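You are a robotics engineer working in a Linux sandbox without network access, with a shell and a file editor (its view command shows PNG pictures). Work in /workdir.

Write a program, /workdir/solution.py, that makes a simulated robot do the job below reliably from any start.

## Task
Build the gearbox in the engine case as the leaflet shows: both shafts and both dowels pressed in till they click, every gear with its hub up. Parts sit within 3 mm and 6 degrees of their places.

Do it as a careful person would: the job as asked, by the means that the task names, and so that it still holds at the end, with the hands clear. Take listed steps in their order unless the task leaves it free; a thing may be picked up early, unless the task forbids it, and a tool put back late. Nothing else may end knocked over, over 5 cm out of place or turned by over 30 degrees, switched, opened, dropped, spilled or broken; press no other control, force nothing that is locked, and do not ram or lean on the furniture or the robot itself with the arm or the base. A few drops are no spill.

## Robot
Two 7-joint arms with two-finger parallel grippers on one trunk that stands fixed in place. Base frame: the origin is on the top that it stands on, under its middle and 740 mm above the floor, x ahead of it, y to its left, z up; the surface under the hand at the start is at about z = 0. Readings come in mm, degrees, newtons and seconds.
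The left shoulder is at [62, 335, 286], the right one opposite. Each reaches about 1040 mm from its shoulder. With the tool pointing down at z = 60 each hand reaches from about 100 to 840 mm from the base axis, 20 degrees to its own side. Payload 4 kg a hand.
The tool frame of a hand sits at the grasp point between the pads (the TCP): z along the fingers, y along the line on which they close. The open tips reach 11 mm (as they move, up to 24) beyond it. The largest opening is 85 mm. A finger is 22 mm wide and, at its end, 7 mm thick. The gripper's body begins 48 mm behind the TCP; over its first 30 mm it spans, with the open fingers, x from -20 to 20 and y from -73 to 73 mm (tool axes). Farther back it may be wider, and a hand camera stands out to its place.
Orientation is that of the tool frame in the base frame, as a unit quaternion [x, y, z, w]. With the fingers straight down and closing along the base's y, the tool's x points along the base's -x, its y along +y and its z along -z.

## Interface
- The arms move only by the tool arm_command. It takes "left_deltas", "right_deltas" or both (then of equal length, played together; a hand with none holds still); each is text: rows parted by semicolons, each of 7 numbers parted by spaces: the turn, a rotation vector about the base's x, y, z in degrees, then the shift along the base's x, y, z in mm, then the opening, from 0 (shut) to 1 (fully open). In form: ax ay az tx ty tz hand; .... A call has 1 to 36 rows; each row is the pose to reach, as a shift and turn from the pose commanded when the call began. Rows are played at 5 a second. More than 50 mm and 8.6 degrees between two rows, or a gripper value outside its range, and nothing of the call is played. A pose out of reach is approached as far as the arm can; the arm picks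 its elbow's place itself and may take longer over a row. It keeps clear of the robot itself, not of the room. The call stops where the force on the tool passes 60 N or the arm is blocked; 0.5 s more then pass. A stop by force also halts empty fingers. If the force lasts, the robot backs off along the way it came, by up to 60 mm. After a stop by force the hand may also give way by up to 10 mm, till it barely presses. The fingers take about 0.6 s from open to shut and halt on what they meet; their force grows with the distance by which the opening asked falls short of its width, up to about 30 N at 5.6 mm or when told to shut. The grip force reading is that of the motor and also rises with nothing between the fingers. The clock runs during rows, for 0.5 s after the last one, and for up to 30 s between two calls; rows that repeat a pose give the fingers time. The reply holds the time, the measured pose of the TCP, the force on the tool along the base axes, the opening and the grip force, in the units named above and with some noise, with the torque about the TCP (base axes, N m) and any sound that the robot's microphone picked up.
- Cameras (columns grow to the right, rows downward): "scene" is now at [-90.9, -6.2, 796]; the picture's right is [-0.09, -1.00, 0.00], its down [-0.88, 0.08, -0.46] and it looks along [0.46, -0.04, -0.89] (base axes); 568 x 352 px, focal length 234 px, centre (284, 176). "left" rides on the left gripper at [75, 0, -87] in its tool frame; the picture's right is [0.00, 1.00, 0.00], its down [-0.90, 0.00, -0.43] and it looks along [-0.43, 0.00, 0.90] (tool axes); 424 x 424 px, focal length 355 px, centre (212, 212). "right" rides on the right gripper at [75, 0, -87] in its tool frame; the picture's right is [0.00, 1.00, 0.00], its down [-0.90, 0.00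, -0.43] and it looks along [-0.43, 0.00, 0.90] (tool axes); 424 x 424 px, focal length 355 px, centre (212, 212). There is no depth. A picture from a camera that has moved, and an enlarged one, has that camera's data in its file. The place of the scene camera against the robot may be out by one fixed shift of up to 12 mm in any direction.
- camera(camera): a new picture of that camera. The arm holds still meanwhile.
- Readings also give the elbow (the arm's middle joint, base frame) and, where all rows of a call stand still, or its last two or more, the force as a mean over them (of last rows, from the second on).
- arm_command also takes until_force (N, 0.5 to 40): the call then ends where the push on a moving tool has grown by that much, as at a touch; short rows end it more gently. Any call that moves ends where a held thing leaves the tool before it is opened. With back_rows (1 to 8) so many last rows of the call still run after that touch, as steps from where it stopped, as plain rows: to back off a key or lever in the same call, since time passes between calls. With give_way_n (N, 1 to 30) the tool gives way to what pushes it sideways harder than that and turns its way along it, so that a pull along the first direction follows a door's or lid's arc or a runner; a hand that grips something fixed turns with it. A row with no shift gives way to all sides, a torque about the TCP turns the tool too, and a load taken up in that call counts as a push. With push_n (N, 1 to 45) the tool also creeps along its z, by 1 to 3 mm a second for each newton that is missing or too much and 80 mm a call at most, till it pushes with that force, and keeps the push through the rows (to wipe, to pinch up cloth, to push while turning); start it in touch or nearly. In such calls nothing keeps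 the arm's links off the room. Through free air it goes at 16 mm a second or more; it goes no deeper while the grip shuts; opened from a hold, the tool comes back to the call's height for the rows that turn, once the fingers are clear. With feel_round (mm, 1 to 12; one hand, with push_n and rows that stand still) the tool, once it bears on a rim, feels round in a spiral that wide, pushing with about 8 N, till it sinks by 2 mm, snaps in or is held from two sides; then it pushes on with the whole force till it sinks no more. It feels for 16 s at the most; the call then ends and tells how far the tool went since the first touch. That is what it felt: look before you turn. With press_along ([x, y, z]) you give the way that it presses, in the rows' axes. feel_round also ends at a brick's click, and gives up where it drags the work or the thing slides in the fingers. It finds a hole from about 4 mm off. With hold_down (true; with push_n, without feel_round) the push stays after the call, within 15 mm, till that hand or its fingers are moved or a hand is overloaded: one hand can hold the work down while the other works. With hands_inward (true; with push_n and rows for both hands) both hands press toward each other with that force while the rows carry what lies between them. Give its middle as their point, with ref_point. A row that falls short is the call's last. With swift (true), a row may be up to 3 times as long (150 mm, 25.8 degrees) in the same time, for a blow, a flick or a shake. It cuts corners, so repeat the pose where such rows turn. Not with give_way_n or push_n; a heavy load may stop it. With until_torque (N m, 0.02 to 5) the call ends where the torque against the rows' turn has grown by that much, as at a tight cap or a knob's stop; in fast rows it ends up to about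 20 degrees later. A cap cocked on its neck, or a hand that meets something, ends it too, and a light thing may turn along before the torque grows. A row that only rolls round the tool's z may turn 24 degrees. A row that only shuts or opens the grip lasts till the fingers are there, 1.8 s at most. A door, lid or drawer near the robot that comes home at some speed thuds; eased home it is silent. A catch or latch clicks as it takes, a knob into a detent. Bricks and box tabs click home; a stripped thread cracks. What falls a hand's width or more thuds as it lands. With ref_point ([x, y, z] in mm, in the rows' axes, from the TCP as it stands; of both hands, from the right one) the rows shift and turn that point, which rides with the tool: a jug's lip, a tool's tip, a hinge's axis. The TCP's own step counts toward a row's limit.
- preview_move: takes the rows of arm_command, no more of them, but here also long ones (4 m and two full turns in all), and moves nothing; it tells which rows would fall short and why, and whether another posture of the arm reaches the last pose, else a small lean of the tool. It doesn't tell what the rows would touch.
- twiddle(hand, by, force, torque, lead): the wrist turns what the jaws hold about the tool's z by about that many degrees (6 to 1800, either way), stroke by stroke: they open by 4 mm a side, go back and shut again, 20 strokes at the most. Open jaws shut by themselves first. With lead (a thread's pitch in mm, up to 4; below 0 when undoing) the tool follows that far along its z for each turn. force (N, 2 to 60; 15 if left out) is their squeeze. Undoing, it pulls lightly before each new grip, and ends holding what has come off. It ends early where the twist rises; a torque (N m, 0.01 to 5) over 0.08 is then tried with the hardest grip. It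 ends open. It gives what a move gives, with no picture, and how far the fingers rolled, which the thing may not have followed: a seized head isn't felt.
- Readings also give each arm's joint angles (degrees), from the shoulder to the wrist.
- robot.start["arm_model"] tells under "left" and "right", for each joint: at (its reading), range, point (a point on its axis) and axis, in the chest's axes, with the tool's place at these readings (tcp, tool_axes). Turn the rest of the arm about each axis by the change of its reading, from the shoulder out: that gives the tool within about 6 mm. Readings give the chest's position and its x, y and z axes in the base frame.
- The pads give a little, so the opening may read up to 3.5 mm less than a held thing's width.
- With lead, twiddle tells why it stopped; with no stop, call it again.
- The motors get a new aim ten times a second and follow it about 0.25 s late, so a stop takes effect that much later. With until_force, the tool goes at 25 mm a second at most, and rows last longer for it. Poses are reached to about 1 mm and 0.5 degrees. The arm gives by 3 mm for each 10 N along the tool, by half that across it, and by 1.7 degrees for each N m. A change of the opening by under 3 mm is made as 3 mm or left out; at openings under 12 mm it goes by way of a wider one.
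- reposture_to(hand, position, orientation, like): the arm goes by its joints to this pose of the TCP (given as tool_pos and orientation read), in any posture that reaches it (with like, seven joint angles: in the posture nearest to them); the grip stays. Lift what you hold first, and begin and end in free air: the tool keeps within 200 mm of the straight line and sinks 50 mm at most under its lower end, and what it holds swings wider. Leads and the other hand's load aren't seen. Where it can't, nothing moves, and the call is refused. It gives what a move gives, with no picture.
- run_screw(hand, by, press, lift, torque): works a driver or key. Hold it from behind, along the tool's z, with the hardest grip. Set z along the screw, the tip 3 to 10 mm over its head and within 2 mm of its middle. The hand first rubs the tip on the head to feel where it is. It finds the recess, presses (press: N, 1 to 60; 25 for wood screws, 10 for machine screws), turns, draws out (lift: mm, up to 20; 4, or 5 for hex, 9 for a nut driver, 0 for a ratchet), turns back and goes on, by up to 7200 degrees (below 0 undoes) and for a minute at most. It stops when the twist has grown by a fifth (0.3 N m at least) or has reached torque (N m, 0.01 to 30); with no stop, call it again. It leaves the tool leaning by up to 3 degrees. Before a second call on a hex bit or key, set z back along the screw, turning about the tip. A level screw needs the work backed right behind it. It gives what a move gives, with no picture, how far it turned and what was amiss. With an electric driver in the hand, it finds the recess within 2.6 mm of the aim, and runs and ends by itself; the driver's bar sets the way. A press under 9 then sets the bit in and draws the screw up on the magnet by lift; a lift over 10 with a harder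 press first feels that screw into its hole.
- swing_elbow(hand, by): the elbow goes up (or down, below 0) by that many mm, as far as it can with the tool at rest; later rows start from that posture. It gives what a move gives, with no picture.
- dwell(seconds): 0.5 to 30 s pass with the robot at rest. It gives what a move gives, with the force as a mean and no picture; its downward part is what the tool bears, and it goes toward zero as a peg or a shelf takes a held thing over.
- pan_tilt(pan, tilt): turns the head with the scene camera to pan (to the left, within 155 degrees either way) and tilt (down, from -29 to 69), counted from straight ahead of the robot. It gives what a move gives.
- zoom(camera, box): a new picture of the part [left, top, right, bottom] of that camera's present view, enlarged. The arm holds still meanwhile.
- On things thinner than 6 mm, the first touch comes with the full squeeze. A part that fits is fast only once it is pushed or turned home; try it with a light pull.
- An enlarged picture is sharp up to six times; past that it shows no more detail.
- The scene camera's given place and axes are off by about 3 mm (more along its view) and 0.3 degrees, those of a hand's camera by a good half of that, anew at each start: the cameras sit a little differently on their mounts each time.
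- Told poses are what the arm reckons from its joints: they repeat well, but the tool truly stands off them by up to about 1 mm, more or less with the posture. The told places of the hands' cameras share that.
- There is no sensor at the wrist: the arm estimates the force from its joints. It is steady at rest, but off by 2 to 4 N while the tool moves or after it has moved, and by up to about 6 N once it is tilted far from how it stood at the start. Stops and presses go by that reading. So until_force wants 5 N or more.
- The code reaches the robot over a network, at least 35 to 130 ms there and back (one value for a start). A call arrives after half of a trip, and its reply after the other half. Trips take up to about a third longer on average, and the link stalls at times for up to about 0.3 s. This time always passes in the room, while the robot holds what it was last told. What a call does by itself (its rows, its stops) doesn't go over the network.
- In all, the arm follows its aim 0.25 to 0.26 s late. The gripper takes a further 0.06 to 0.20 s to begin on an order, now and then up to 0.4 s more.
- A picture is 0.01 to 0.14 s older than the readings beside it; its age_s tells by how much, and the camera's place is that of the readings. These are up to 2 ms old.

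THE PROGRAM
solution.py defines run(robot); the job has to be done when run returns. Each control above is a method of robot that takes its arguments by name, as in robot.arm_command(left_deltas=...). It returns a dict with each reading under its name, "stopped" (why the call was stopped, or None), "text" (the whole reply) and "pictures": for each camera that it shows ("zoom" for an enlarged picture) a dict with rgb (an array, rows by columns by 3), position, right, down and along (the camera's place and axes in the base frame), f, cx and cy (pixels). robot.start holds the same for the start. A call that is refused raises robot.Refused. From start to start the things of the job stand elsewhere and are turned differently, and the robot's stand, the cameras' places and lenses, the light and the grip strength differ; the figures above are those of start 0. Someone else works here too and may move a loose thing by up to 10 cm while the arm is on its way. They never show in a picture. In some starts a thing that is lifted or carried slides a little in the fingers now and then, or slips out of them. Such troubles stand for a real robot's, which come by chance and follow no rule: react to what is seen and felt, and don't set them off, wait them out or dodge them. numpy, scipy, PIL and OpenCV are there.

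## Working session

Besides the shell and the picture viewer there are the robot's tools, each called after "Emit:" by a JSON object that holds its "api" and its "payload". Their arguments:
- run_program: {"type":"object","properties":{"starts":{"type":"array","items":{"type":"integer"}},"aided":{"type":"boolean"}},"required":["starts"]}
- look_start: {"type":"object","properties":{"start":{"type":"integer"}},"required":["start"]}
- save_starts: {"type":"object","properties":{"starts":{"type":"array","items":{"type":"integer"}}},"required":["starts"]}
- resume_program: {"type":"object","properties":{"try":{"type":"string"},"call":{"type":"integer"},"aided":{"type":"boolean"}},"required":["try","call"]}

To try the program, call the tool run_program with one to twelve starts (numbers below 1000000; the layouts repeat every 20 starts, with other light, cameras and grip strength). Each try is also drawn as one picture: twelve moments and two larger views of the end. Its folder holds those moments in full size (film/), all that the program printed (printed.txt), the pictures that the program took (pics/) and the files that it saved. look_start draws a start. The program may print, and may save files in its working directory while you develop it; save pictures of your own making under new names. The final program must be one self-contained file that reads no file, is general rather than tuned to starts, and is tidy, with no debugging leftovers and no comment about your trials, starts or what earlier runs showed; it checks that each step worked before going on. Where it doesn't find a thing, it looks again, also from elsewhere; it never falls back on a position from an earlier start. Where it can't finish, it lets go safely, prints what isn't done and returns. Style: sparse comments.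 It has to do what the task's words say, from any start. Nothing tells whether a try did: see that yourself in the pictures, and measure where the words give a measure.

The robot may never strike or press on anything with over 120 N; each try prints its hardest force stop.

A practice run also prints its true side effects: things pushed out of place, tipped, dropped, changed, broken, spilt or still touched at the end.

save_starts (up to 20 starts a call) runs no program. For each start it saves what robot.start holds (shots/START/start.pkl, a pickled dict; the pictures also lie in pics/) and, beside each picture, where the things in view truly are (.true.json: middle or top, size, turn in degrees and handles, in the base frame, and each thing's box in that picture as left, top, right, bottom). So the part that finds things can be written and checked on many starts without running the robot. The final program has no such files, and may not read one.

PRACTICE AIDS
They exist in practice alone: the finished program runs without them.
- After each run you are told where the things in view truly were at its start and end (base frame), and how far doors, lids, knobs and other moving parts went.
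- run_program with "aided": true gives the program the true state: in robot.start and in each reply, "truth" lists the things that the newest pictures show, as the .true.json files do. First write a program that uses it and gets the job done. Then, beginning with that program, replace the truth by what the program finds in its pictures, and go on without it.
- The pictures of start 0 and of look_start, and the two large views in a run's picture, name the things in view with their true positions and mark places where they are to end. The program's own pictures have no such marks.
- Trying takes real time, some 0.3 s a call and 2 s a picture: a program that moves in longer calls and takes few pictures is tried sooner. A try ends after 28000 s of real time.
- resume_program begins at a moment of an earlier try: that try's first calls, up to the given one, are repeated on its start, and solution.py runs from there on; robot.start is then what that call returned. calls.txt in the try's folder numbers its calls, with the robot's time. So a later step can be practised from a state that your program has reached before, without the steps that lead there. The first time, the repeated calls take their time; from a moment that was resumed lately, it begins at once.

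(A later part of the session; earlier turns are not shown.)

```bash
cd /workdir; cat dev/p6_plan.py
```

```text
# ---------------------------------------------------------------- room to move

MARGINS, LAST_RESORT = (1, 4, 12), 3


class Space:
    """The heights of all that one arm has to keep clear of, on a grid of 1 mm."""
    corner, size = np.array([-100, -800]), np.array([950, 1600])

    def __init__(self, bench, arm, without=()):
        self.bench, self.arm = bench, arm
        board, case = bench.board, bench.case
        solids = [board.at(solid) for solid in (BOARD_BLOCK, MAT_BLOCK, RACK_BLOCK)] + bench.bodies(without)
        solids += [case.at(np.c_[CASE_WALL, np.full(len(CASE_WALL), CASE_FLOOR)]), *map(case.at, CASE_POSTS + CASE_RIBS)]
        solids += [case.at(cylinder(7.3, FLANGE, centre=lug)) for lug in LUGS]
        solids += [case.at(np.vstack([cylinder(3.4, FLANGE, centre=end) for end in ends]))
                   for ends in zip(CASE_WALL, CASE_WALL[1:])]
        solids += [bench.leaflet.at(block((-212, 212), (z * LEAFLET_SLOPE - 2, 195), (0, z + 3)))
                   for z in range(0, LEAFLET_TOP, 3)]
        for side in (-1, 1):
            # Past the ends of the board, where the parts give out, there may be rags and a wall.
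            edge = max([400] + [side * board.local(part.pose.p)[0] for part in bench.parts if part.pose]) + 45
            solids += [board.at(block((edge + z / 1.5, 900), (z / 2 - 85, 600), (0, z)) * [side, 1, 1])
                       for z in range(0, 151, 10)]
            solids += [board.at(block((690, 900), (-500, 600), (0, 2000 if side > 0 else 220)) * [side, 1, 1])]
        heights = self.drawn(solids)
        self.heights = {LAST_RESORT: cv2.dilate(heights, np.ones((2 * LAST_RESORT + 1,) * 2))}
        for margin in MARGINS:
            # The robot's own parts are drawn amply, and less so for the ways than for the places they lead to.
            own = [cylinder(66 - margin, 350, centre=arm.shoulder[:2]), cylinder(80 - margin, 900),
                   cylinder(66 - margin, 900, centre=arm.shoulder[:2] * [1, -1]),
                   cylinder(97 - margin, 900, centre=arm.rest.at(15 * X)[:2] * [1, -1])]
            self.heights[margin] = np.maximum(cv2.dilate(heights, np.ones((2 * margin + 1,) * 2)), self.drawn(own))

    def drawn(self, solids):
        heights = np.zeros(self.size[::-1], np.float32)
        for solid in sorted(solids, key=lambda points: points[:, 2].max()):
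            cells = (solid[:, :2] - self.corner).round().astype(np.int32)
            cv2.fillConvexPoly(heights, cv2.convexHull(cells), float(solid[:, 2].max()))
        return heights

    def under(self, points, margin):
        i, j = np.clip((points[:, :2] - self.corner).round().astype(int), 0, self.size - 1).T
        return self.heights[margin][j, i]

    def gap(self, pose, opening, margin, load=np.zeros((0, 3))):
        """How far the hand could sink before it comes within the margin of something."""
        pads, rest = hand_points(round(opening))
        near, far = pose.at(np.vstack([pads, load])), pose.at(rest)
        return min((near[:, 2] - self.under(near, margin)).min(), (far[:, 2] - self.under(far, margin)).min() - margin)

    def squeeze(self, pose, opening):
        """A cost that grows as the room round the hand gets tight."""
        return sum(cost for margin, cost in ((4, 4.0), (12, 1.5)) if self.gap(pose, opening, margin) < -2.5)

    def under_shelf(self, q, room=50):
        tool, elbow = self.arm.forward(q)
        forearm = np.linspace(tool.p - HAND * tool.axis, elbow, 8)
        edge = np.array([self.bench.board.p[0] + 90, 625])
        return np.hypot(*(edge - forearm[:, ::2]).clip(0).T).min() > room

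    def posture(self, pose, like=None):
        q = self.arm.posture(pose, like)
        return q if q is not None and self.under_shelf(q) else None

    def roomy(self, pose, margin):
        return self.gap(pose, max(self.arm.width, self.arm.opening), margin, self.arm.sagged()) > margin

    def straight(self, goal):
        """Whether a short straight move to the goal will do."""
        postures = [self.posture(pose, self.arm.joints) for pose in self.arm.line(goal, 5)]
        return (all(q is not None and np.abs(q - self.arm.joints).max() < 35 for q in postures)
                and all(self.roomy(pose, 4) for pose in self.arm.line(goal, 5)))

    def passable(self, a, b, margin):
        return all(self.under_shelf(q, 44) and self.roomy(self.arm.forward(q)[0], margin)
                   for q in np.linspace(a, b, int(np.abs(b - a).max() / 2) + 2))

    def route(self, goal):
        """A pose above the hand and postures from there to above the goal, all with room to spare."""
        arm = self.arm
        outer, inner = (Pose(arm.mirror @ point, tool_axes(azimuth * arm.sign))
                        for point, azimuth in (([260, 320, 200], 0), ([270, 130, 200], -40)))
        for margin, vias in product((12, 4, LAST_RESORT), ([], [outer], [inner], [outer, inner], [inner, outer])):
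            for floor in range(60, 281, 10):
                poses = [stop.shifted(Z * max(floor - stop.p[2], 0)) for stop in (arm.aim, *vias, goal)]
                postures = [arm.joints if near(poses[0], arm.aim, 1, 1) else self.posture(poses[0], arm.joints)]
                postures += map(self.posture, poses[1:])
                if all(q is not None for q in postures) and all(
                        self.passable(a, b, margin) for a, b in zip(postures, postures[1:])):
                    return poses[0], postures
        raise Trouble(f'no free way for the {arm.side} arm')

    def flat_spots(self, count=4):
        """Bare places on the board or the table, handy for the arm, to set a part down."""
        spots = []
        for x in range(-400, 401, 20):
            for y in range(-200, 201, 20):
                point = self.bench.board.at([x, y, 0])
                point[2] = self.bench.ground(point)
                tops = self.under(point + np.vstack([cylinder(r, 0) for r in range(0, 101, 20)]), 12).reshape(6, -1)
                room = np.argmax(np.r_[(np.abs(tops - point[2]) > 2.5).any(1), True])
                q = self.arm.posture(Pose(point + 25 * Z, tool_axes(bearing(point - self.arm.shoulder))))
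                if room > 2 and q is not None:
                    cost = strain(q) - 2 * room + np.linalg.norm(point - self.bench.case.p) / 60 + 3 * (point[2] == 0)
                    spots.append((cost, len(spots), point))
        kept = []
        for _, _, point in sorted(spots):
            if all(np.linalg.norm(point - other) > 50 for other in kept):
                kept.append(point)
        return kept[:count]


# ---------------------------------------------------------------- choosing how to hold and to set down

PURPOSES = 'fit', 'stand', 'lay'
Grasp = namedtuple('Grasp', 'cost arm pose width opening')
Release = namedtuple('Release', 'cost pose opening q')


def strain(q):
    """A cost for postures near the limits of the elbow, the wrist and its roll."""
    return max(q[3] - 134, 0) * .4 + max(45 - q[3], 0) * .15 + max(abs(q[5]) - 95, 0) * .2 + max(abs(q[6]) - 140, 0) * .1


def pad_pose(frame, spin, pitch, corner, low, width):
    """Tool pose with the pads' lowest corner at a given height over the frame's origin and so far to the side."""
    R = tool_axes(spin, pitch)
    across, along = 11 * np.cos(np.radians(pitch)), 11 * np.sin(np.radians(abs(pitch)))
    tips = np.copysign(1, pitch) * (corner + across) * heading(spin) + (low + along) * Z
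    return frame @ Pose(tips - tip_depth(width) * R[:, 2], R)


def axial_grips(shape, foot, axis, sizes, by_hub):
    """Grips from the upper end of a part that stands, with the hand leaning by one of the sizes."""
    frame = Pose(foot, np.eye(3) if axis[2] > .9975 else swing(Z, axis) @ turn(Z, bearing(axis)))
    for size, side, spin in product(sizes, (1, -1), range(0, 360, 15)):
        corner = -11 * max(1 - size / 35, .3)
        if size or side > 0:
            yield pad_pose(frame, spin, side * size, corner, shape.grip_level, shape.width), shape.width, .12 * size
            if by_hub and size <= 20:
                tool = pad_pose(frame, spin, side * size, corner, shape.face + 1, shape.hub_width)
                yield tool, shape.hub_width, 5 + .25 * size


def slanted_grips(shape, foot, axis):
    """Grips on a lying part with which the hand can set it upright."""
    frame = Pose(foot, swing(Z, axis) @ turn(Z, bearing(axis)))
    for size, side, roll in product((35, 45, 55), (1, -1), (0, -12, 12)):
        corner = min(shape.width / 2 - .9 - 22 * np.cos(np.radians(size)), -3)
        low = 1.5 if shape.two_way else shape.grip_level
        pose = pad_pose(frame, 90 - 90 * side + roll, side * size, corner, low, shape.width)
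        yield pose, shape.width, .1 * abs(size - 45)


def pinches(shape, pose):
    """Grips from above on a lying part, across it or on its ends, to get it out of a tight place."""
    frame, deep = Pose(shape.middle(pose), turn(Z, bearing(pose.axis))), max(.9 - shape.width / 2, -6)
    ways = [(0, shape.width, deep, 0, 4)]
    for askew in range(-32, 33, 8) if shape is DOWEL else [0] * (shape.height < OPENING):
        span = shape.height * np.cos(np.radians(askew)) + shape.width * np.sin(np.radians(abs(askew)))
        ways += [(90 + askew, span, low, cost + .25 * abs(askew), -2)
                 for low, cost in ((deep, 3), (-1, 5), (min(shape.width / 4, 6), 9))]
    for (spin, span, low, cost, last), back, pitch, roll in product(ways, (0, 180), (0, -15, 15, -30, 30), (0, -12, 12)):
        rolled = frame @ Pose(np.zeros(3), turn(heading(spin), roll))
        for corner, side in product(range(-11, last + 1, 3), (1,) if pitch else (1, -1)):
            tool = pad_pose(rolled, spin + back, pitch or side * .01, corner, low, span)
            yield tool, span, cost + .1 * abs(pitch) + .3 * abs(corner + 11 - abs(pitch) / 4)


def grips(shape, pose, purpose):
    """Tool poses that close on the part, each with the width and a cost."""
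    ends = [(pose.p, pose.axis), (pose.at(Z * shape.height), -pose.axis)][:1 + shape.two_way]
    if purpose == 'lay':
        if abs(pose.axis[2]) <= .5:
            yield from pinches(shape, pose)
        elif isinstance(shape, Gear) and pose.axis[2] < 0:
            for size, extra in ((45, 0), (35, 2), (55, 0), (0, 25), (15, 25)):
                yield from ((tool, width, cost + extra) for tool, width, cost
                            in axial_grips(shape, pose.at(Z * shape.face), -pose.axis, [size], by_hub=False))
        return
    for foot, axis in ends:
        if axis[2] > .5:
            yield from axial_grips(shape, foot, axis, range(0, 11 if shape is DOWEL else 61, 10), isinstance(shape, Gear))
        elif axis[2] > -.5 and (purpose == 'stand' or shape is not DOWEL):
            yield from slanted_grips(shape, foot, axis)


def squared(shape, hold):
    """How a part comes to lie between the pads: they centre it and turn it into their plane."""
    axis = unit(hold.axis * ([1, 0, 1] if abs(hold.axis[1]) < .7 else Y))
    return Pose(shape.middle(hold) * [1, 0, 1] - axis * shape.height / 2, swing(hold.axis, axis) @ hold.R)


def footing(shape, hold, purpose):
    """The point on which a held part is to stand and its upward direction, in the tool frame."""
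    if purpose == 'lay' and abs(hold.axis[2]) < .9:
        up = unit(hold.axis * hold.axis[2] - Z)
        return shape.middle(hold) - shape.radius * up, up
    if hold.axis[2] > 0 and (shape.two_way or purpose == 'lay'):
        return hold.at(Z * shape.height), -hold.axis
    return hold.p, hold.axis


def poses_over(point, foot, up):
    level = swing(up, Z)
    level = turn(Z, 90 - bearing(level[:, 1])) @ level
    return [Pose(point - R @ foot, R) for R in (turn(Z, a) @ level for a in range(0, 360, 15))]


def releases(space, part, hold, width, purpose, spots=()):
    """The ways in which the arm can bring a held part to its seat or to a free spot."""
    case = space.bench.case
    foot, up = footing(part.shape, hold, purpose)
    slides = purpose == 'fit' and not part.pressed_in
    rise = part.entry - part.seat.p[2] if purpose == 'fit' else 0
    spare = rise - 20 if slides else rise - 6 if rise else 5 if purpose == 'lay' else 2
    found = []
    for rank, point in enumerate([case.at(part.seat.p)] if purpose == 'fit' else spots):
        for pose in poses_over(point, foot, up):
            if space.posture(pose.shifted(Z * (rise + 20))) is None:
                continue
            for opening in (width + 12, width + 6):
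                short = max(.4 - min(space.gap(pose, w, 1) for w in (width, opening)), 0)
                short = short + 2 if short and slides else short
                low = pose.shifted(Z * short)
                q = space.posture(low)
                if short <= spare + .8 and q is not None:
                    cost = strain(q) + space.squeeze(low, opening) + short * (.04 if slides else 1) + rank
                    found.append(Release(cost + (opening < width + 12), low, opening, q))
                    break
    return found


def detour(arm, pose, q, kept):
    """A cost for the way to a pose, and for giving up the axes that were chosen before."""
    changed = kept is not None and Rotation.from_matrix(pose.R @ kept.T).magnitude() > np.radians(9)
    return np.abs(q - arm.joints).max() / 90 + 5 * changed


def room_for(space, pose, width):
    """The widest opening with which the fingers get to a pose, and how far they have to stay above it."""
    shut = space.gap(pose, width, 1)
    for opening in (width + 14, width + 7, width + 4) if shut > -1.5 else ():
        gap = min(shut, space.gap(pose, opening, 1), space.gap(pose.shifted(-20 * pose.axis), opening, 1))
        if gap > -1.5:
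            return opening, max(.5 - gap, 0)
    return None, None


def best_grasp(spaces, part, active, kept=None, tried=()):
    """The best way to take a part: straight to its seat if it can be, else to set it down more handily."""
    shape = part.shape
    for purpose in PURPOSES:
        found = []
        for space in spaces:
            arm, options = space.arm, {}
            spots = space.flat_spots() if purpose != 'fit' else ()
            for pose, width, cost in grips(shape, part.pose, purpose):
                opening, short = room_for(space, pose, width)
                q = space.posture(pose) if opening else None
                if q is None or space.posture(pose.shifted(60 * Z - 20 * pose.axis)) is None:
                    continue
                pose = pose.shifted(Z * short)
                hold = squared(shape, pose.inverse() @ part.pose)
                key = np.round(np.r_[footing(shape, hold, purpose)[1] * 8, width]).astype(int).tobytes()
                if key not in options:
                    options[key] = releases(space, part, hold, width, purpose, spots)
                if options[key]:
                    cost += min(release.cost + np.abs(release.q - q).max() / 100 for release in options[key])
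                    cost += (strain(q) + space.squeeze(pose, opening) + 40 / (opening - width)
                             + 1.5 * short + 6 * abs(pose.R[2, 1]) + angle(pose.axis, -Z) / 40
                             + detour(arm, pose, q, kept) + 1.5 * (arm is not active)
                             + 2 * sum(near(pose, other, 6, 20) for other in tried))
                    found.append(Grasp(cost, arm, pose, width, opening))
        if found:
            return min(found, key=lambda grasp: grasp.cost)
    return None
```

```bash
cd /workdir; cat dev/p7_job.py
```

```text
# ---------------------------------------------------------------- the job

HEAD_FIELD = 460, 240


class Job:
    def __init__(self, robot):
        self.robot = robot
        self.arms = [Arm(robot, side) for side in ('left', 'right')]
        self.arm = self.arms[1]
        self.bench = Bench()
        self.scene_error = np.zeros(3)
        self.head_record = self.hand_record = self.viewpoint = None

    def space(self):
        return Space(self.bench, self.arm, [self.arm.load])

    def travel(self, goal):
        arm, space = self.arm, self.space()
        if not space.straight(goal):
            above, postures = space.route(goal)
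            while not near(above, arm.aim, 1, 1):
                arm.move(above)
                above, postures = space.route(goal)
            for a, b in zip(postures, postures[1:]):
                for q in np.linspace(a, b, int(np.abs(b - a).max() / 70) + 2)[1:]:
                    arm.settle(q)
        arm.move(goal)

    def park(self):
        if not near(self.arm.aim, self.arm.rest, 5, 5):
            self.travel(self.arm.rest)

    def use(self, arm):
        if arm is not self.arm:
            self.park()
            self.arm = arm

    # Looking

    def mosaic(self):
        """The bench as the head sees it, put together from six enlarged pictures."""
        self.robot.pan_tilt(pan=0, tilt=62)
        whole, f = Picture.of(self.robot.start['pictures']['scene']), 1200
        tile = np.array(whole.rgb.shape[1::-1])
        size = tile * whole.f / f
        shots = [[self.robot.zoom(camera='scene', box=np.r_[corner, corner + size].tolist())['pictures']['zoom']
                  for corner in whole.centre + .5 + size * [(-1.5, row), (-.5, row), (.5, row)]] for row in (-1, 0)]
        rgb = np.vstack([np.hstack([shot['rgb'] for shot in row]) for row in shots])
        return Picture.of(dict(shots[0][0], rgb=rgb, f=f, cx=1.5 * tile[0], cy=tile[1]), self.scene_error)

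    def survey(self):
        """Finds the case and all loose parts anew."""
        bench, first = self.bench, self.bench.board is None
        if not first:
            self.park()
        picture = self.mosaic()
        board = bench.find_board(picture)
        if board.score < .3:
            raise Trouble('the parts board is not in view')
        if first:
            sight = picture.pose.p - board.pose.p
            self.scene_error = -sight * board.pose.p[2] / sight[2]
            picture.pose = picture.pose.shifted(self.scene_error)
        bench.board = Pose((board.pose.p + first * self.scene_error) * [1, 1, 0], turn(Z, bearing(board.pose.R[:, 0])))
        bench.case, bench.leaflet = bench.find_case(picture).pose, bench.find_leaflet(picture).pose
        bench.scan(picture, bench.board.p, HEAD_FIELD, [part for part in bench.loose() if part is not self.arm.load])
        if not self.head_record:
            self.align(picture)
        for part in bench.loose():
            if not part.pose and not self.arm.load:
                self.search(part, picture)

    def align(self, picture):
        """Corrects what the head saw by a look at the case from close by, and keeps both pictures."""
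        bench = self.bench
        case, middle = bench.case, bench.case.at(CASE_MIDDLE)
        self.hover_over(middle)
        close = self.find_case(middle, 140)
        error, bench.case = (bench.case.p - case.p) * [1, 1, 0], case
        bench.shift(error)
        self.scene_error += error
        picture.pose = picture.pose.shifted(error)
        self.head_record, self.hand_record = bench.record(picture), bench.record(close)
        self.viewpoint = self.arm, self.arm.aim

    def hover_over(self, point, facing=None, normal=Z):
        """Brings the camera of the handier arm high over a point, if need be with the tool's y facing a given way."""
        options = []
        for arm in self.arms if facing is None and not self.arm.load else [self.arm]:
            space = Space(self.bench, arm, [arm.load])
            for azimuth, pitch, away in product(range(0, 360, 15), (0, -20, 20), (210, 170)):
                R = tool_axes(azimuth, pitch)
                pose = Pose(point - R @ [15, 0, away], R)
                q = space.posture(pose)
                if q is not None and space.roomy(pose, 12):
                    way = np.abs(q - arm.joints).max() / 80 if facing is None else angle(R[:, 1], facing) / 5
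                    slant = 30 * max(.5 - abs(unit(pose.at(arm.lens.pose.p) - point) @ normal), 0)
                    cost = strain(q) + way + slant + abs(pitch) / 5 - away / 40 + (arm is not self.arm)
                    options.append((cost + 10 * (not space.roomy(pose, 1)), arm, pose))
        if not options:
            raise Trouble('a place is out of reach')
        _, arm, pose = min(options, key=lambda option: option[0])
        self.use(arm)
        self.travel(pose)

    def clues(self, part, picture):
        """Lists of places where a missing part may be, the likeliest first."""
        bench, seat = self.bench, self.bench.case.at(part.seat.p)
        if part.lost_at is not None and np.linalg.norm((part.lost_at - seat)[:2]) < 30:
            yield [seat + Z * rise for rise in np.arange(part.shape.height / 2, part.entry - part.seat.p[2] + 25, 12)]
        yield from bench.changes(picture, self.head_record, part.shape, bench.board.p, HEAD_FIELD)
        if part.lost_at is not None:
            yield [part.lost_at]
            self.use(self.viewpoint[0])
            self.travel(self.viewpoint[1])
            middle = bench.case.at(CASE_MIDDLE)
            yield from bench.changes(self.find_case(middle, 140), self.hand_record, part.shape, middle, (130, 130))
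        middle = bench.board.at(16 * Z)
        view = picture.without([bench.case.at(CASE_HULL), *bench.known()]).warped(middle, -Z, 1.3, HEAD_FIELD)
        yield from ([spot] for spot in busy_spots(view, middle)[:3])
        for x, way in zip(range(-360, 361, 180), (1, -1, 1, -1, 1)):
            yield from ([bench.board.at([x, y * way, 16])] for y in (-150, 0, 150))

    def search(self, part, picture):
        """Goes over the bench with the hand cameras for a part that the head did not recognise."""
        bench = self.bench
        for places in self.clues(part, picture):
            middle = places[len(places) // 2]
            self.arm.opening = OPENING
            try:
                self.hover_over(middle)
            except Trouble:
                continue
            if len(places) == 1 or not self.examine(part, places, .5):
                bench.scan(self.arm.look(middle, 125), middle, (125, 125), [part])
            if part.pose:
                return
        bench.mistakes.clear()

    def find_case(self, point, half):
        bench = self.bench
        picture = self.arm.look(point, half).without(bench.known())
        fit = refine(picture, CASE, bench.case, [3, 3, 1, .1, .1, 1], (2, 1, .5))
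        if fit.score < .6:
            elsewhere = bench.find_case(self.arm.look(point, 300)).pose
            fit = max(fit, refine(picture, CASE, elsewhere, [3, 3, 1, .1, .1, 1], (2, 1, .5)), key=score_of)
        if fit.score < .4:
            raise Trouble('the case is not where it was')
        bench.case = fit.pose
        return picture

    def examine(self, part, places, least):
        """Looks for the part near some places that lie one behind the other; tells whether it is there."""
        bench, shape, middle = self.bench, part.shape, np.mean(places, 0)
        half = max(shape.radius, shape.height / 2) + 25 + np.ptp(places, axis=0).max() / 4
        higher = [body for body in bench.known([part]) if body[:, 2].max() > middle[2] + shape.radius]
        picture = self.arm.look(middle, half).without(higher)
        pose = bench.recognise(picture, shape, places, least, 14 + shape.height / 5 * isinstance(shape, Shaft))
        part.pose = pose and bench.settled(picture, shape, pose)
        return bool(pose)

    def spot(self, part):
        """Finds a loose part anew from close by; tells whether it lay where it was thought to."""
        bench, shape = self.bench, part.shape
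        middle = shape.middle(part.pose)
        sight = unit(middle - self.arm.pose.at(self.arm.lens.pose.p))
        crowded = covers(CASE_HULL, bench.case, middle, shape.radius)
        if self.examine(part, [middle + sight * off for off in (0, -10, 10)], .5 if crowded else .58):
            return True
        bench.scan(self.arm.look(middle, 200), middle, (130, 130), [part])
        if not part.pose or np.linalg.norm(shape.middle(part.pose) - middle) > 20:
            bench.mistakes.append((shape, middle))
            part.lost_at = middle
        if not part.pose:
            raise Trouble(f'the {part.name} is not where it was')
        return False

    def check_hold(self):
        """Sees how the part lies in the hand now; tells whether it could make that out."""
        arm = self.arm
        shape = arm.load.shape
        picture = arm.look(shape.middle(arm.load.pose), max(shape.radius, shape.height / 2) + 12)
        picture.pose = arm.pose.inverse() @ picture.pose
        picture.mask[:] = 1
        slack = [.05, .2, 2, .05, .05, 5] if arm.load.pressed_in else [1.5, .3, 2, .3, 2, 5]
        fit = polish(picture, shape, arm.hold, slack)
        if fit.score < .55:
            pivot, down = Pose(Z * (tip_depth(arm.width) - 5), np.eye(3)), -arm.pose.R[2] * [1, 0, 1]
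            if isinstance(shape, Shaft):
                changes, down = product(range(-3, 37, 3), [0]), -arm.hold.axis
            else:
                changes, slack = product(range(-3, 13, 3), range(-24, 25, 6)), [2, .3, 2, .5, 4, 3]
            guesses = [Pose(pivot.p + slide * down, turn(Y, tilt)) @ pivot.inverse() @ arm.hold for slide, tilt in changes]
            other = max((refine(picture, shape, guess, slack, (1.5, .8)) for guess in guesses), key=score_of)
            other = polish(picture, shape, other.pose, slack)
            fit = other if other.score > fit.score + .1 else fit
        if fit.score > .4:
            # A small change is as likely an error of sight as a slide.
            change = fit.pose.p - arm.hold.p
            arm.hold = fit.pose.shifted(-change / 2) if np.linalg.norm(change) < 1.5 else fit.pose
            arm.load.pose = arm.pose @ arm.hold
        return fit.score > .4

    def seen_seated(self, part):
        bench, shape = self.bench, part.shape
        seat = bench.case @ part.seat
        picture = self.arm.look(shape.middle(seat), max(shape.radius, shape.height / 2) + 20)
        for shaft in [other for other in bench.parts if other.fitted and isinstance(other.shape, Shaft)]:
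            pose = bench.pose_of(shaft)
            picture.hide(pose.at(shaft.shape.above(seat.p[2] + shape.height - pose.p[2])))
        fit = polish(picture, shape, seat, [.7, .7, 4, 2, 2, 5])
        return fit.score > .45 and bench.at_seat(part, fit.pose)

    def seated(self, part):
        """Whether the part shows at its seat, from where the hand is or else from above."""
        if self.arm.lens.sees(self.arm.pose.local(self.bench.case.at(part.seat.p))) and self.seen_seated(part):
            return True
        seat = self.bench.case.at(part.seat.p)
        self.hover_over(seat, self.bench.case.R[:, 0] * self.arm.sign)
        self.find_case(seat, 130)
        return self.seen_seated(part)

    # Taking

    def approach(self, part):
        """Hovers over the part till the arm that is to take it has had a fresh look at it."""
        fresh, kept, tried = False, None, list(part.tried)
        for looks in range(5):
            middle = part.shape.middle(part.pose)
            normal = part.pose.axis if isinstance(part.shape, Gear) or abs(part.pose.axis[2]) > .6 else Z
            grasp = best_grasp([Space(self.bench, arm, [part]) for arm in self.arms], part, self.arm, kept, tried)
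            if not grasp and fresh:
                break
            if not grasp:
                self.hover_over(middle, None, normal)
                fresh = self.spot(part)
                continue
            part.tried.append(grasp.pose)
            hover = grasp.pose.shifted(-20 * grasp.pose.axis)
            tips = hover.at(hand_points(round(grasp.opening))[0])[:, 2].min()
            hover = hover.shifted(Z * max(part.pose.at(part.shape.hull)[:, 2].max() + 35 - tips, 20))
            if fresh and grasp.arm is self.arm:
                self.arm.opening = min(grasp.opening, OPENING)
                self.travel(hover)
                return grasp
            self.use(grasp.arm)
            self.arm.opening = min(grasp.opening + 20, OPENING)
            if looks and not fresh or abs(unit(hover.at(self.arm.lens.pose.p) - middle) @ normal) < .7:
                self.hover_over(middle, hover.R[:, 1], normal)
            else:
                self.travel(hover)
            fresh, kept = self.spot(part), grasp.pose.R
        raise Trouble(f'no way to take the {part.name}')

    def take(self, part):
        shape = part.shape
        if not part.pose:
            raise Trouble(f'the {part.name} cannot be found')
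        grasp = self.approach(part)
        arm, hover, planned = self.arm, self.arm.aim, part.pose
        arm.move(grasp.pose.shifted(-20 * grasp.pose.axis), 15)
        picture = arm.look(shape.middle(planned), max(shape.radius, shape.height / 3) + 12)
        fit = polish(picture, shape, planned, [2, 2, .1, .1, .1, 3])
        if fit.score < .35:
            raise Trouble(f'the {part.name} has been moved')
        part.pose = fit.pose
        goal = grasp.pose.shifted(shape.middle(part.pose) - shape.middle(planned))
        if not arm.feel(goal) and np.linalg.norm(arm.pose.p - goal.p) > 2.5:
            raise Trouble(f'something is in the way of the {part.name}')
        arm.grip(0)
        if abs(arm.width - grasp.width) > 3:
            part.fumbles += 1
            if part.fumbles % 3 == 0:
                self.bench.rule_out(part)
            raise Trouble(f'the {part.name} is not between the fingers')
        arm.load, arm.hold, arm.load_width = part, squared(shape, arm.pose.inverse() @ part.pose), arm.width
        arm.move(arm.aim.shifted(Z * min(hover.p[2] - arm.aim.p[2], 40)), 10)

    # Putting

    def plan_release(self, purposes, kept):
        arm, space = self.arm, self.space()
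        for purpose in purposes:
            spots = space.flat_spots() if purpose != 'fit' else ()
            options = releases(space, arm.load, arm.hold, arm.width, purpose, spots)
            if options:
                return purpose, min(options, key=lambda way: way.cost + 1.5 * detour(arm, way.pose, way.q, kept))
        raise Trouble(f'no way to set the {arm.load.name} down')

    def over(self, pose, height):
        """The pose raised till the lowest point of the load is at a height."""
        return pose.shifted(Z * (height - pose.at(self.arm.carried())[:, 2].min()))

    def put(self, part, purposes=PURPOSES):
        arm, bench, fresh = self.arm, self.bench, False
        for _ in range(6):
            purpose, release = self.plan_release(purposes, arm.aim.R if fresh else None)
            foot = release.pose.at(arm.carried())[:, 2].min()
            clear = 45 if isinstance(part.shape, Shaft) else 15 if purpose == 'fit' and not part.pressed_in else 35
            above = clear + (bench.case.p[2] + part.entry if purpose == 'fit' else foot)
            hover = self.over(release.pose, above)
            if fresh and near(hover, arm.aim, 12, 8):
                break
            seat = bench.case.at(part.seat.p * [1, 1, 0] + DECK * Z)
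            slanted = angle(hover.axis, -Z) > 23
            if purpose == 'fit' and slanted:
                self.hover_over(seat, hover.R[:, 1])
                self.find_case(seat, 130)
            self.travel(hover)
            if purpose == 'fit' and not slanted:
                self.find_case(seat, 70 if part.pressed_in else 120)
            if purpose != 'lay' and not self.check_hold() and purpose == 'fit':
                purposes = PURPOSES[1:]
            fresh = True
        else:
            raise Trouble(f'no steady hold on the {part.name}')
        if purpose != 'fit':
            if arm.feel(self.over(release.pose, foot + 8), 8, 5):
                arm.feel(release.pose, 6, 2)
            self.let_go(release, hover)
        elif part.pressed_in:
            self.press_in(part, release, hover)
        else:
            self.slide_on(part, release, hover)

    def let_go(self, release, hover):
        self.arm.grip(release.opening)
        self.arm.move(self.arm.aim.shifted(Z * (hover.p[2] - self.arm.aim.p[2])), 20)

    def depth(self, part):
        """How far the foot of the held part is below the mouth of its seat."""
        foot, _ = footing(part.shape, self.arm.hold, 'fit')
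        return part.entry - self.bench.case.local(self.arm.pose.at(foot))[2]

    def slide_on(self, part, release, hover):
        arm, goal = self.arm, release.pose
        arm.move(hover.shifted(-8 * Z))
        for force in (8, 12, 16):
            if arm.feel(goal, force) or arm.pose.p[2] - goal.p[2] < 3 or self.depth(part) < 8:
                break
            # Caught on the shaft's shoulder, which has pushed the hand toward its middle.
            aside = 1.3 * (arm.pose.p - arm.aim.p) * [1, 1, 0]
            goal = goal.shifted(aside)
            arm.play([arm.aim.shifted(aside + 2 * Z)])
        if self.depth(part) < 8:
            arm.move(hover)
            return
        self.let_go(release, hover)
        part.pose, part.lost_at = None, self.bench.case.at(part.seat.p)
        part.fitted = self.seated(part)
        if not part.fitted:
            raise Trouble(f'the {part.name} is not at its seat')

    def clicked(self):
        return any(arm.clicked for arm in self.arms)

    def press_in(self, part, release, hover):
        arm = self.arm
        if arm.feel(hover.shifted(Z * (self.depth(part) + 4)), 8, 5):
            arm.feel(release.pose.shifted(-2 * Z), 8, 1.5)
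        if self.depth(part) < -6:
            arm.move(hover, 10)
            raise Trouble(f'something is in the way of the {part.name}')
        if self.depth(part) < 3:
            arm.play([arm.aim] * 10, push_n=10, feel_round=min(3 + 1.5 * part.misses, 6), press_along=[0, 0, -1])
        if self.depth(part) < 3:
            part.misses += 1
            arm.move(arm.aim.shifted(10 * Z), 10)
            arm.move(hover, 10)
            return
        if not self.clicked():
            left = part.entry - part.seat.p[2] - self.depth(part)
            arm.feel(arm.aim.shifted(-Z * (left + 10)), 30, 1.5)
        arm.play([arm.aim.shifted(Z * (arm.pose.p[2] - arm.aim.p[2]))])
        self.let_go(release, hover.shifted(Z * part.shape.height / 2))
        part.pose, part.lost_at = None, self.bench.case.at(part.seat.p)
        self.press_home(part)

    def press_home(self, part):
        """Unless it has clicked, pushes on top of a part that stands in its seat with the shut fingers."""
        arm = self.arm
        if not self.clicked():
            top = self.bench.case.at(part.seat.at(Z * part.shape.height))
            above = Pose(top + Z * (tip_depth(0) + 25), swing(arm.aim.axis, -Z) @ arm.aim.R)
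            self.travel(above)
            arm.grip(0)
            arm.feel(above.shifted(-40 * Z), 38, 2)
            part.fitted = part.misses > 1 and abs(above.p[2] - 25 - arm.pose.p[2]) < 1.5
            arm.move(above)
        part.fitted |= self.clicked()
        if not part.fitted:
            part.misses += 1
            raise Trouble(f'the {part.name} did not click')

    def finish(self, part):
        """Completes a part that is found standing at its seat."""
        part.pose = None
        if part.pressed_in:
            self.press_home(part)
        part.fitted = True

    # The whole

    def recover(self, part):
        """Lets go of what is not held, and finds out how things stand."""
        arm = self.arm
        if not arm.load:
            arm.grip(max(arm.opening, arm.width + 10))
            by_seat = np.linalg.norm((arm.aim.p - self.bench.case.at(part.seat.p))[:2]) < 80
            if by_seat and not part.fitted and not part.pose and self.seated(part):
                self.finish(part)
        self.survey()

    def persist(self, step, part=None, tries=4):
        """Repeats a step till it tells that it is done."""
        trouble, past = None, []
        for _ in range(tries):
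            try:
                if trouble and part:
                    self.recover(part)
                trouble = None
                if step() is not False:
                    return
            except (Trouble, self.robot.Refused) as error:
                trouble = error
                past.append(str(error))
                if past.count(str(error)) > 4 and not isinstance(error, Slipped):
                    break
        raise Trouble(trouble or f'the {part.name} does not go on')

    def advance(self, part):
        """Takes the part and puts it in its seat, or down in a handier way; tells whether it is fitted."""
        if not part.fitted and not self.arm.load:
            if part.pose and self.bench.at_seat(part, part.pose):
                self.finish(part)
            else:
                self.take(part)
        if not part.fitted:
            self.put(part)
        return part.fitted

    def build(self):
        for arm in self.arms:
            self.persist(arm.wake)
        self.persist(self.survey)
        for part in self.bench.parts:
            for arm in self.arms:
                arm.clicked = False
            self.persist(lambda: self.advance(part), part, 20)

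    def leave(self):
        """Sets down what is still in the hand and takes the arms out of the way."""
        arm = self.arm
        if arm.load:
            self.put(arm.load, PURPOSES[1:])
        if arm.opening < arm.width:
            arm.grip(arm.width + 10)
        self.park()


def run(robot):
    job = Job(robot)
    for stage in (job.build, lambda: job.persist(job.leave)):
        try:
            stage()
        except Trouble as trouble:
            print(f'Stopped: {trouble}.')
    if job.bench.loose():
        print('Not fitted:', ', '.join(part.name for part in job.bench.loose()))
```

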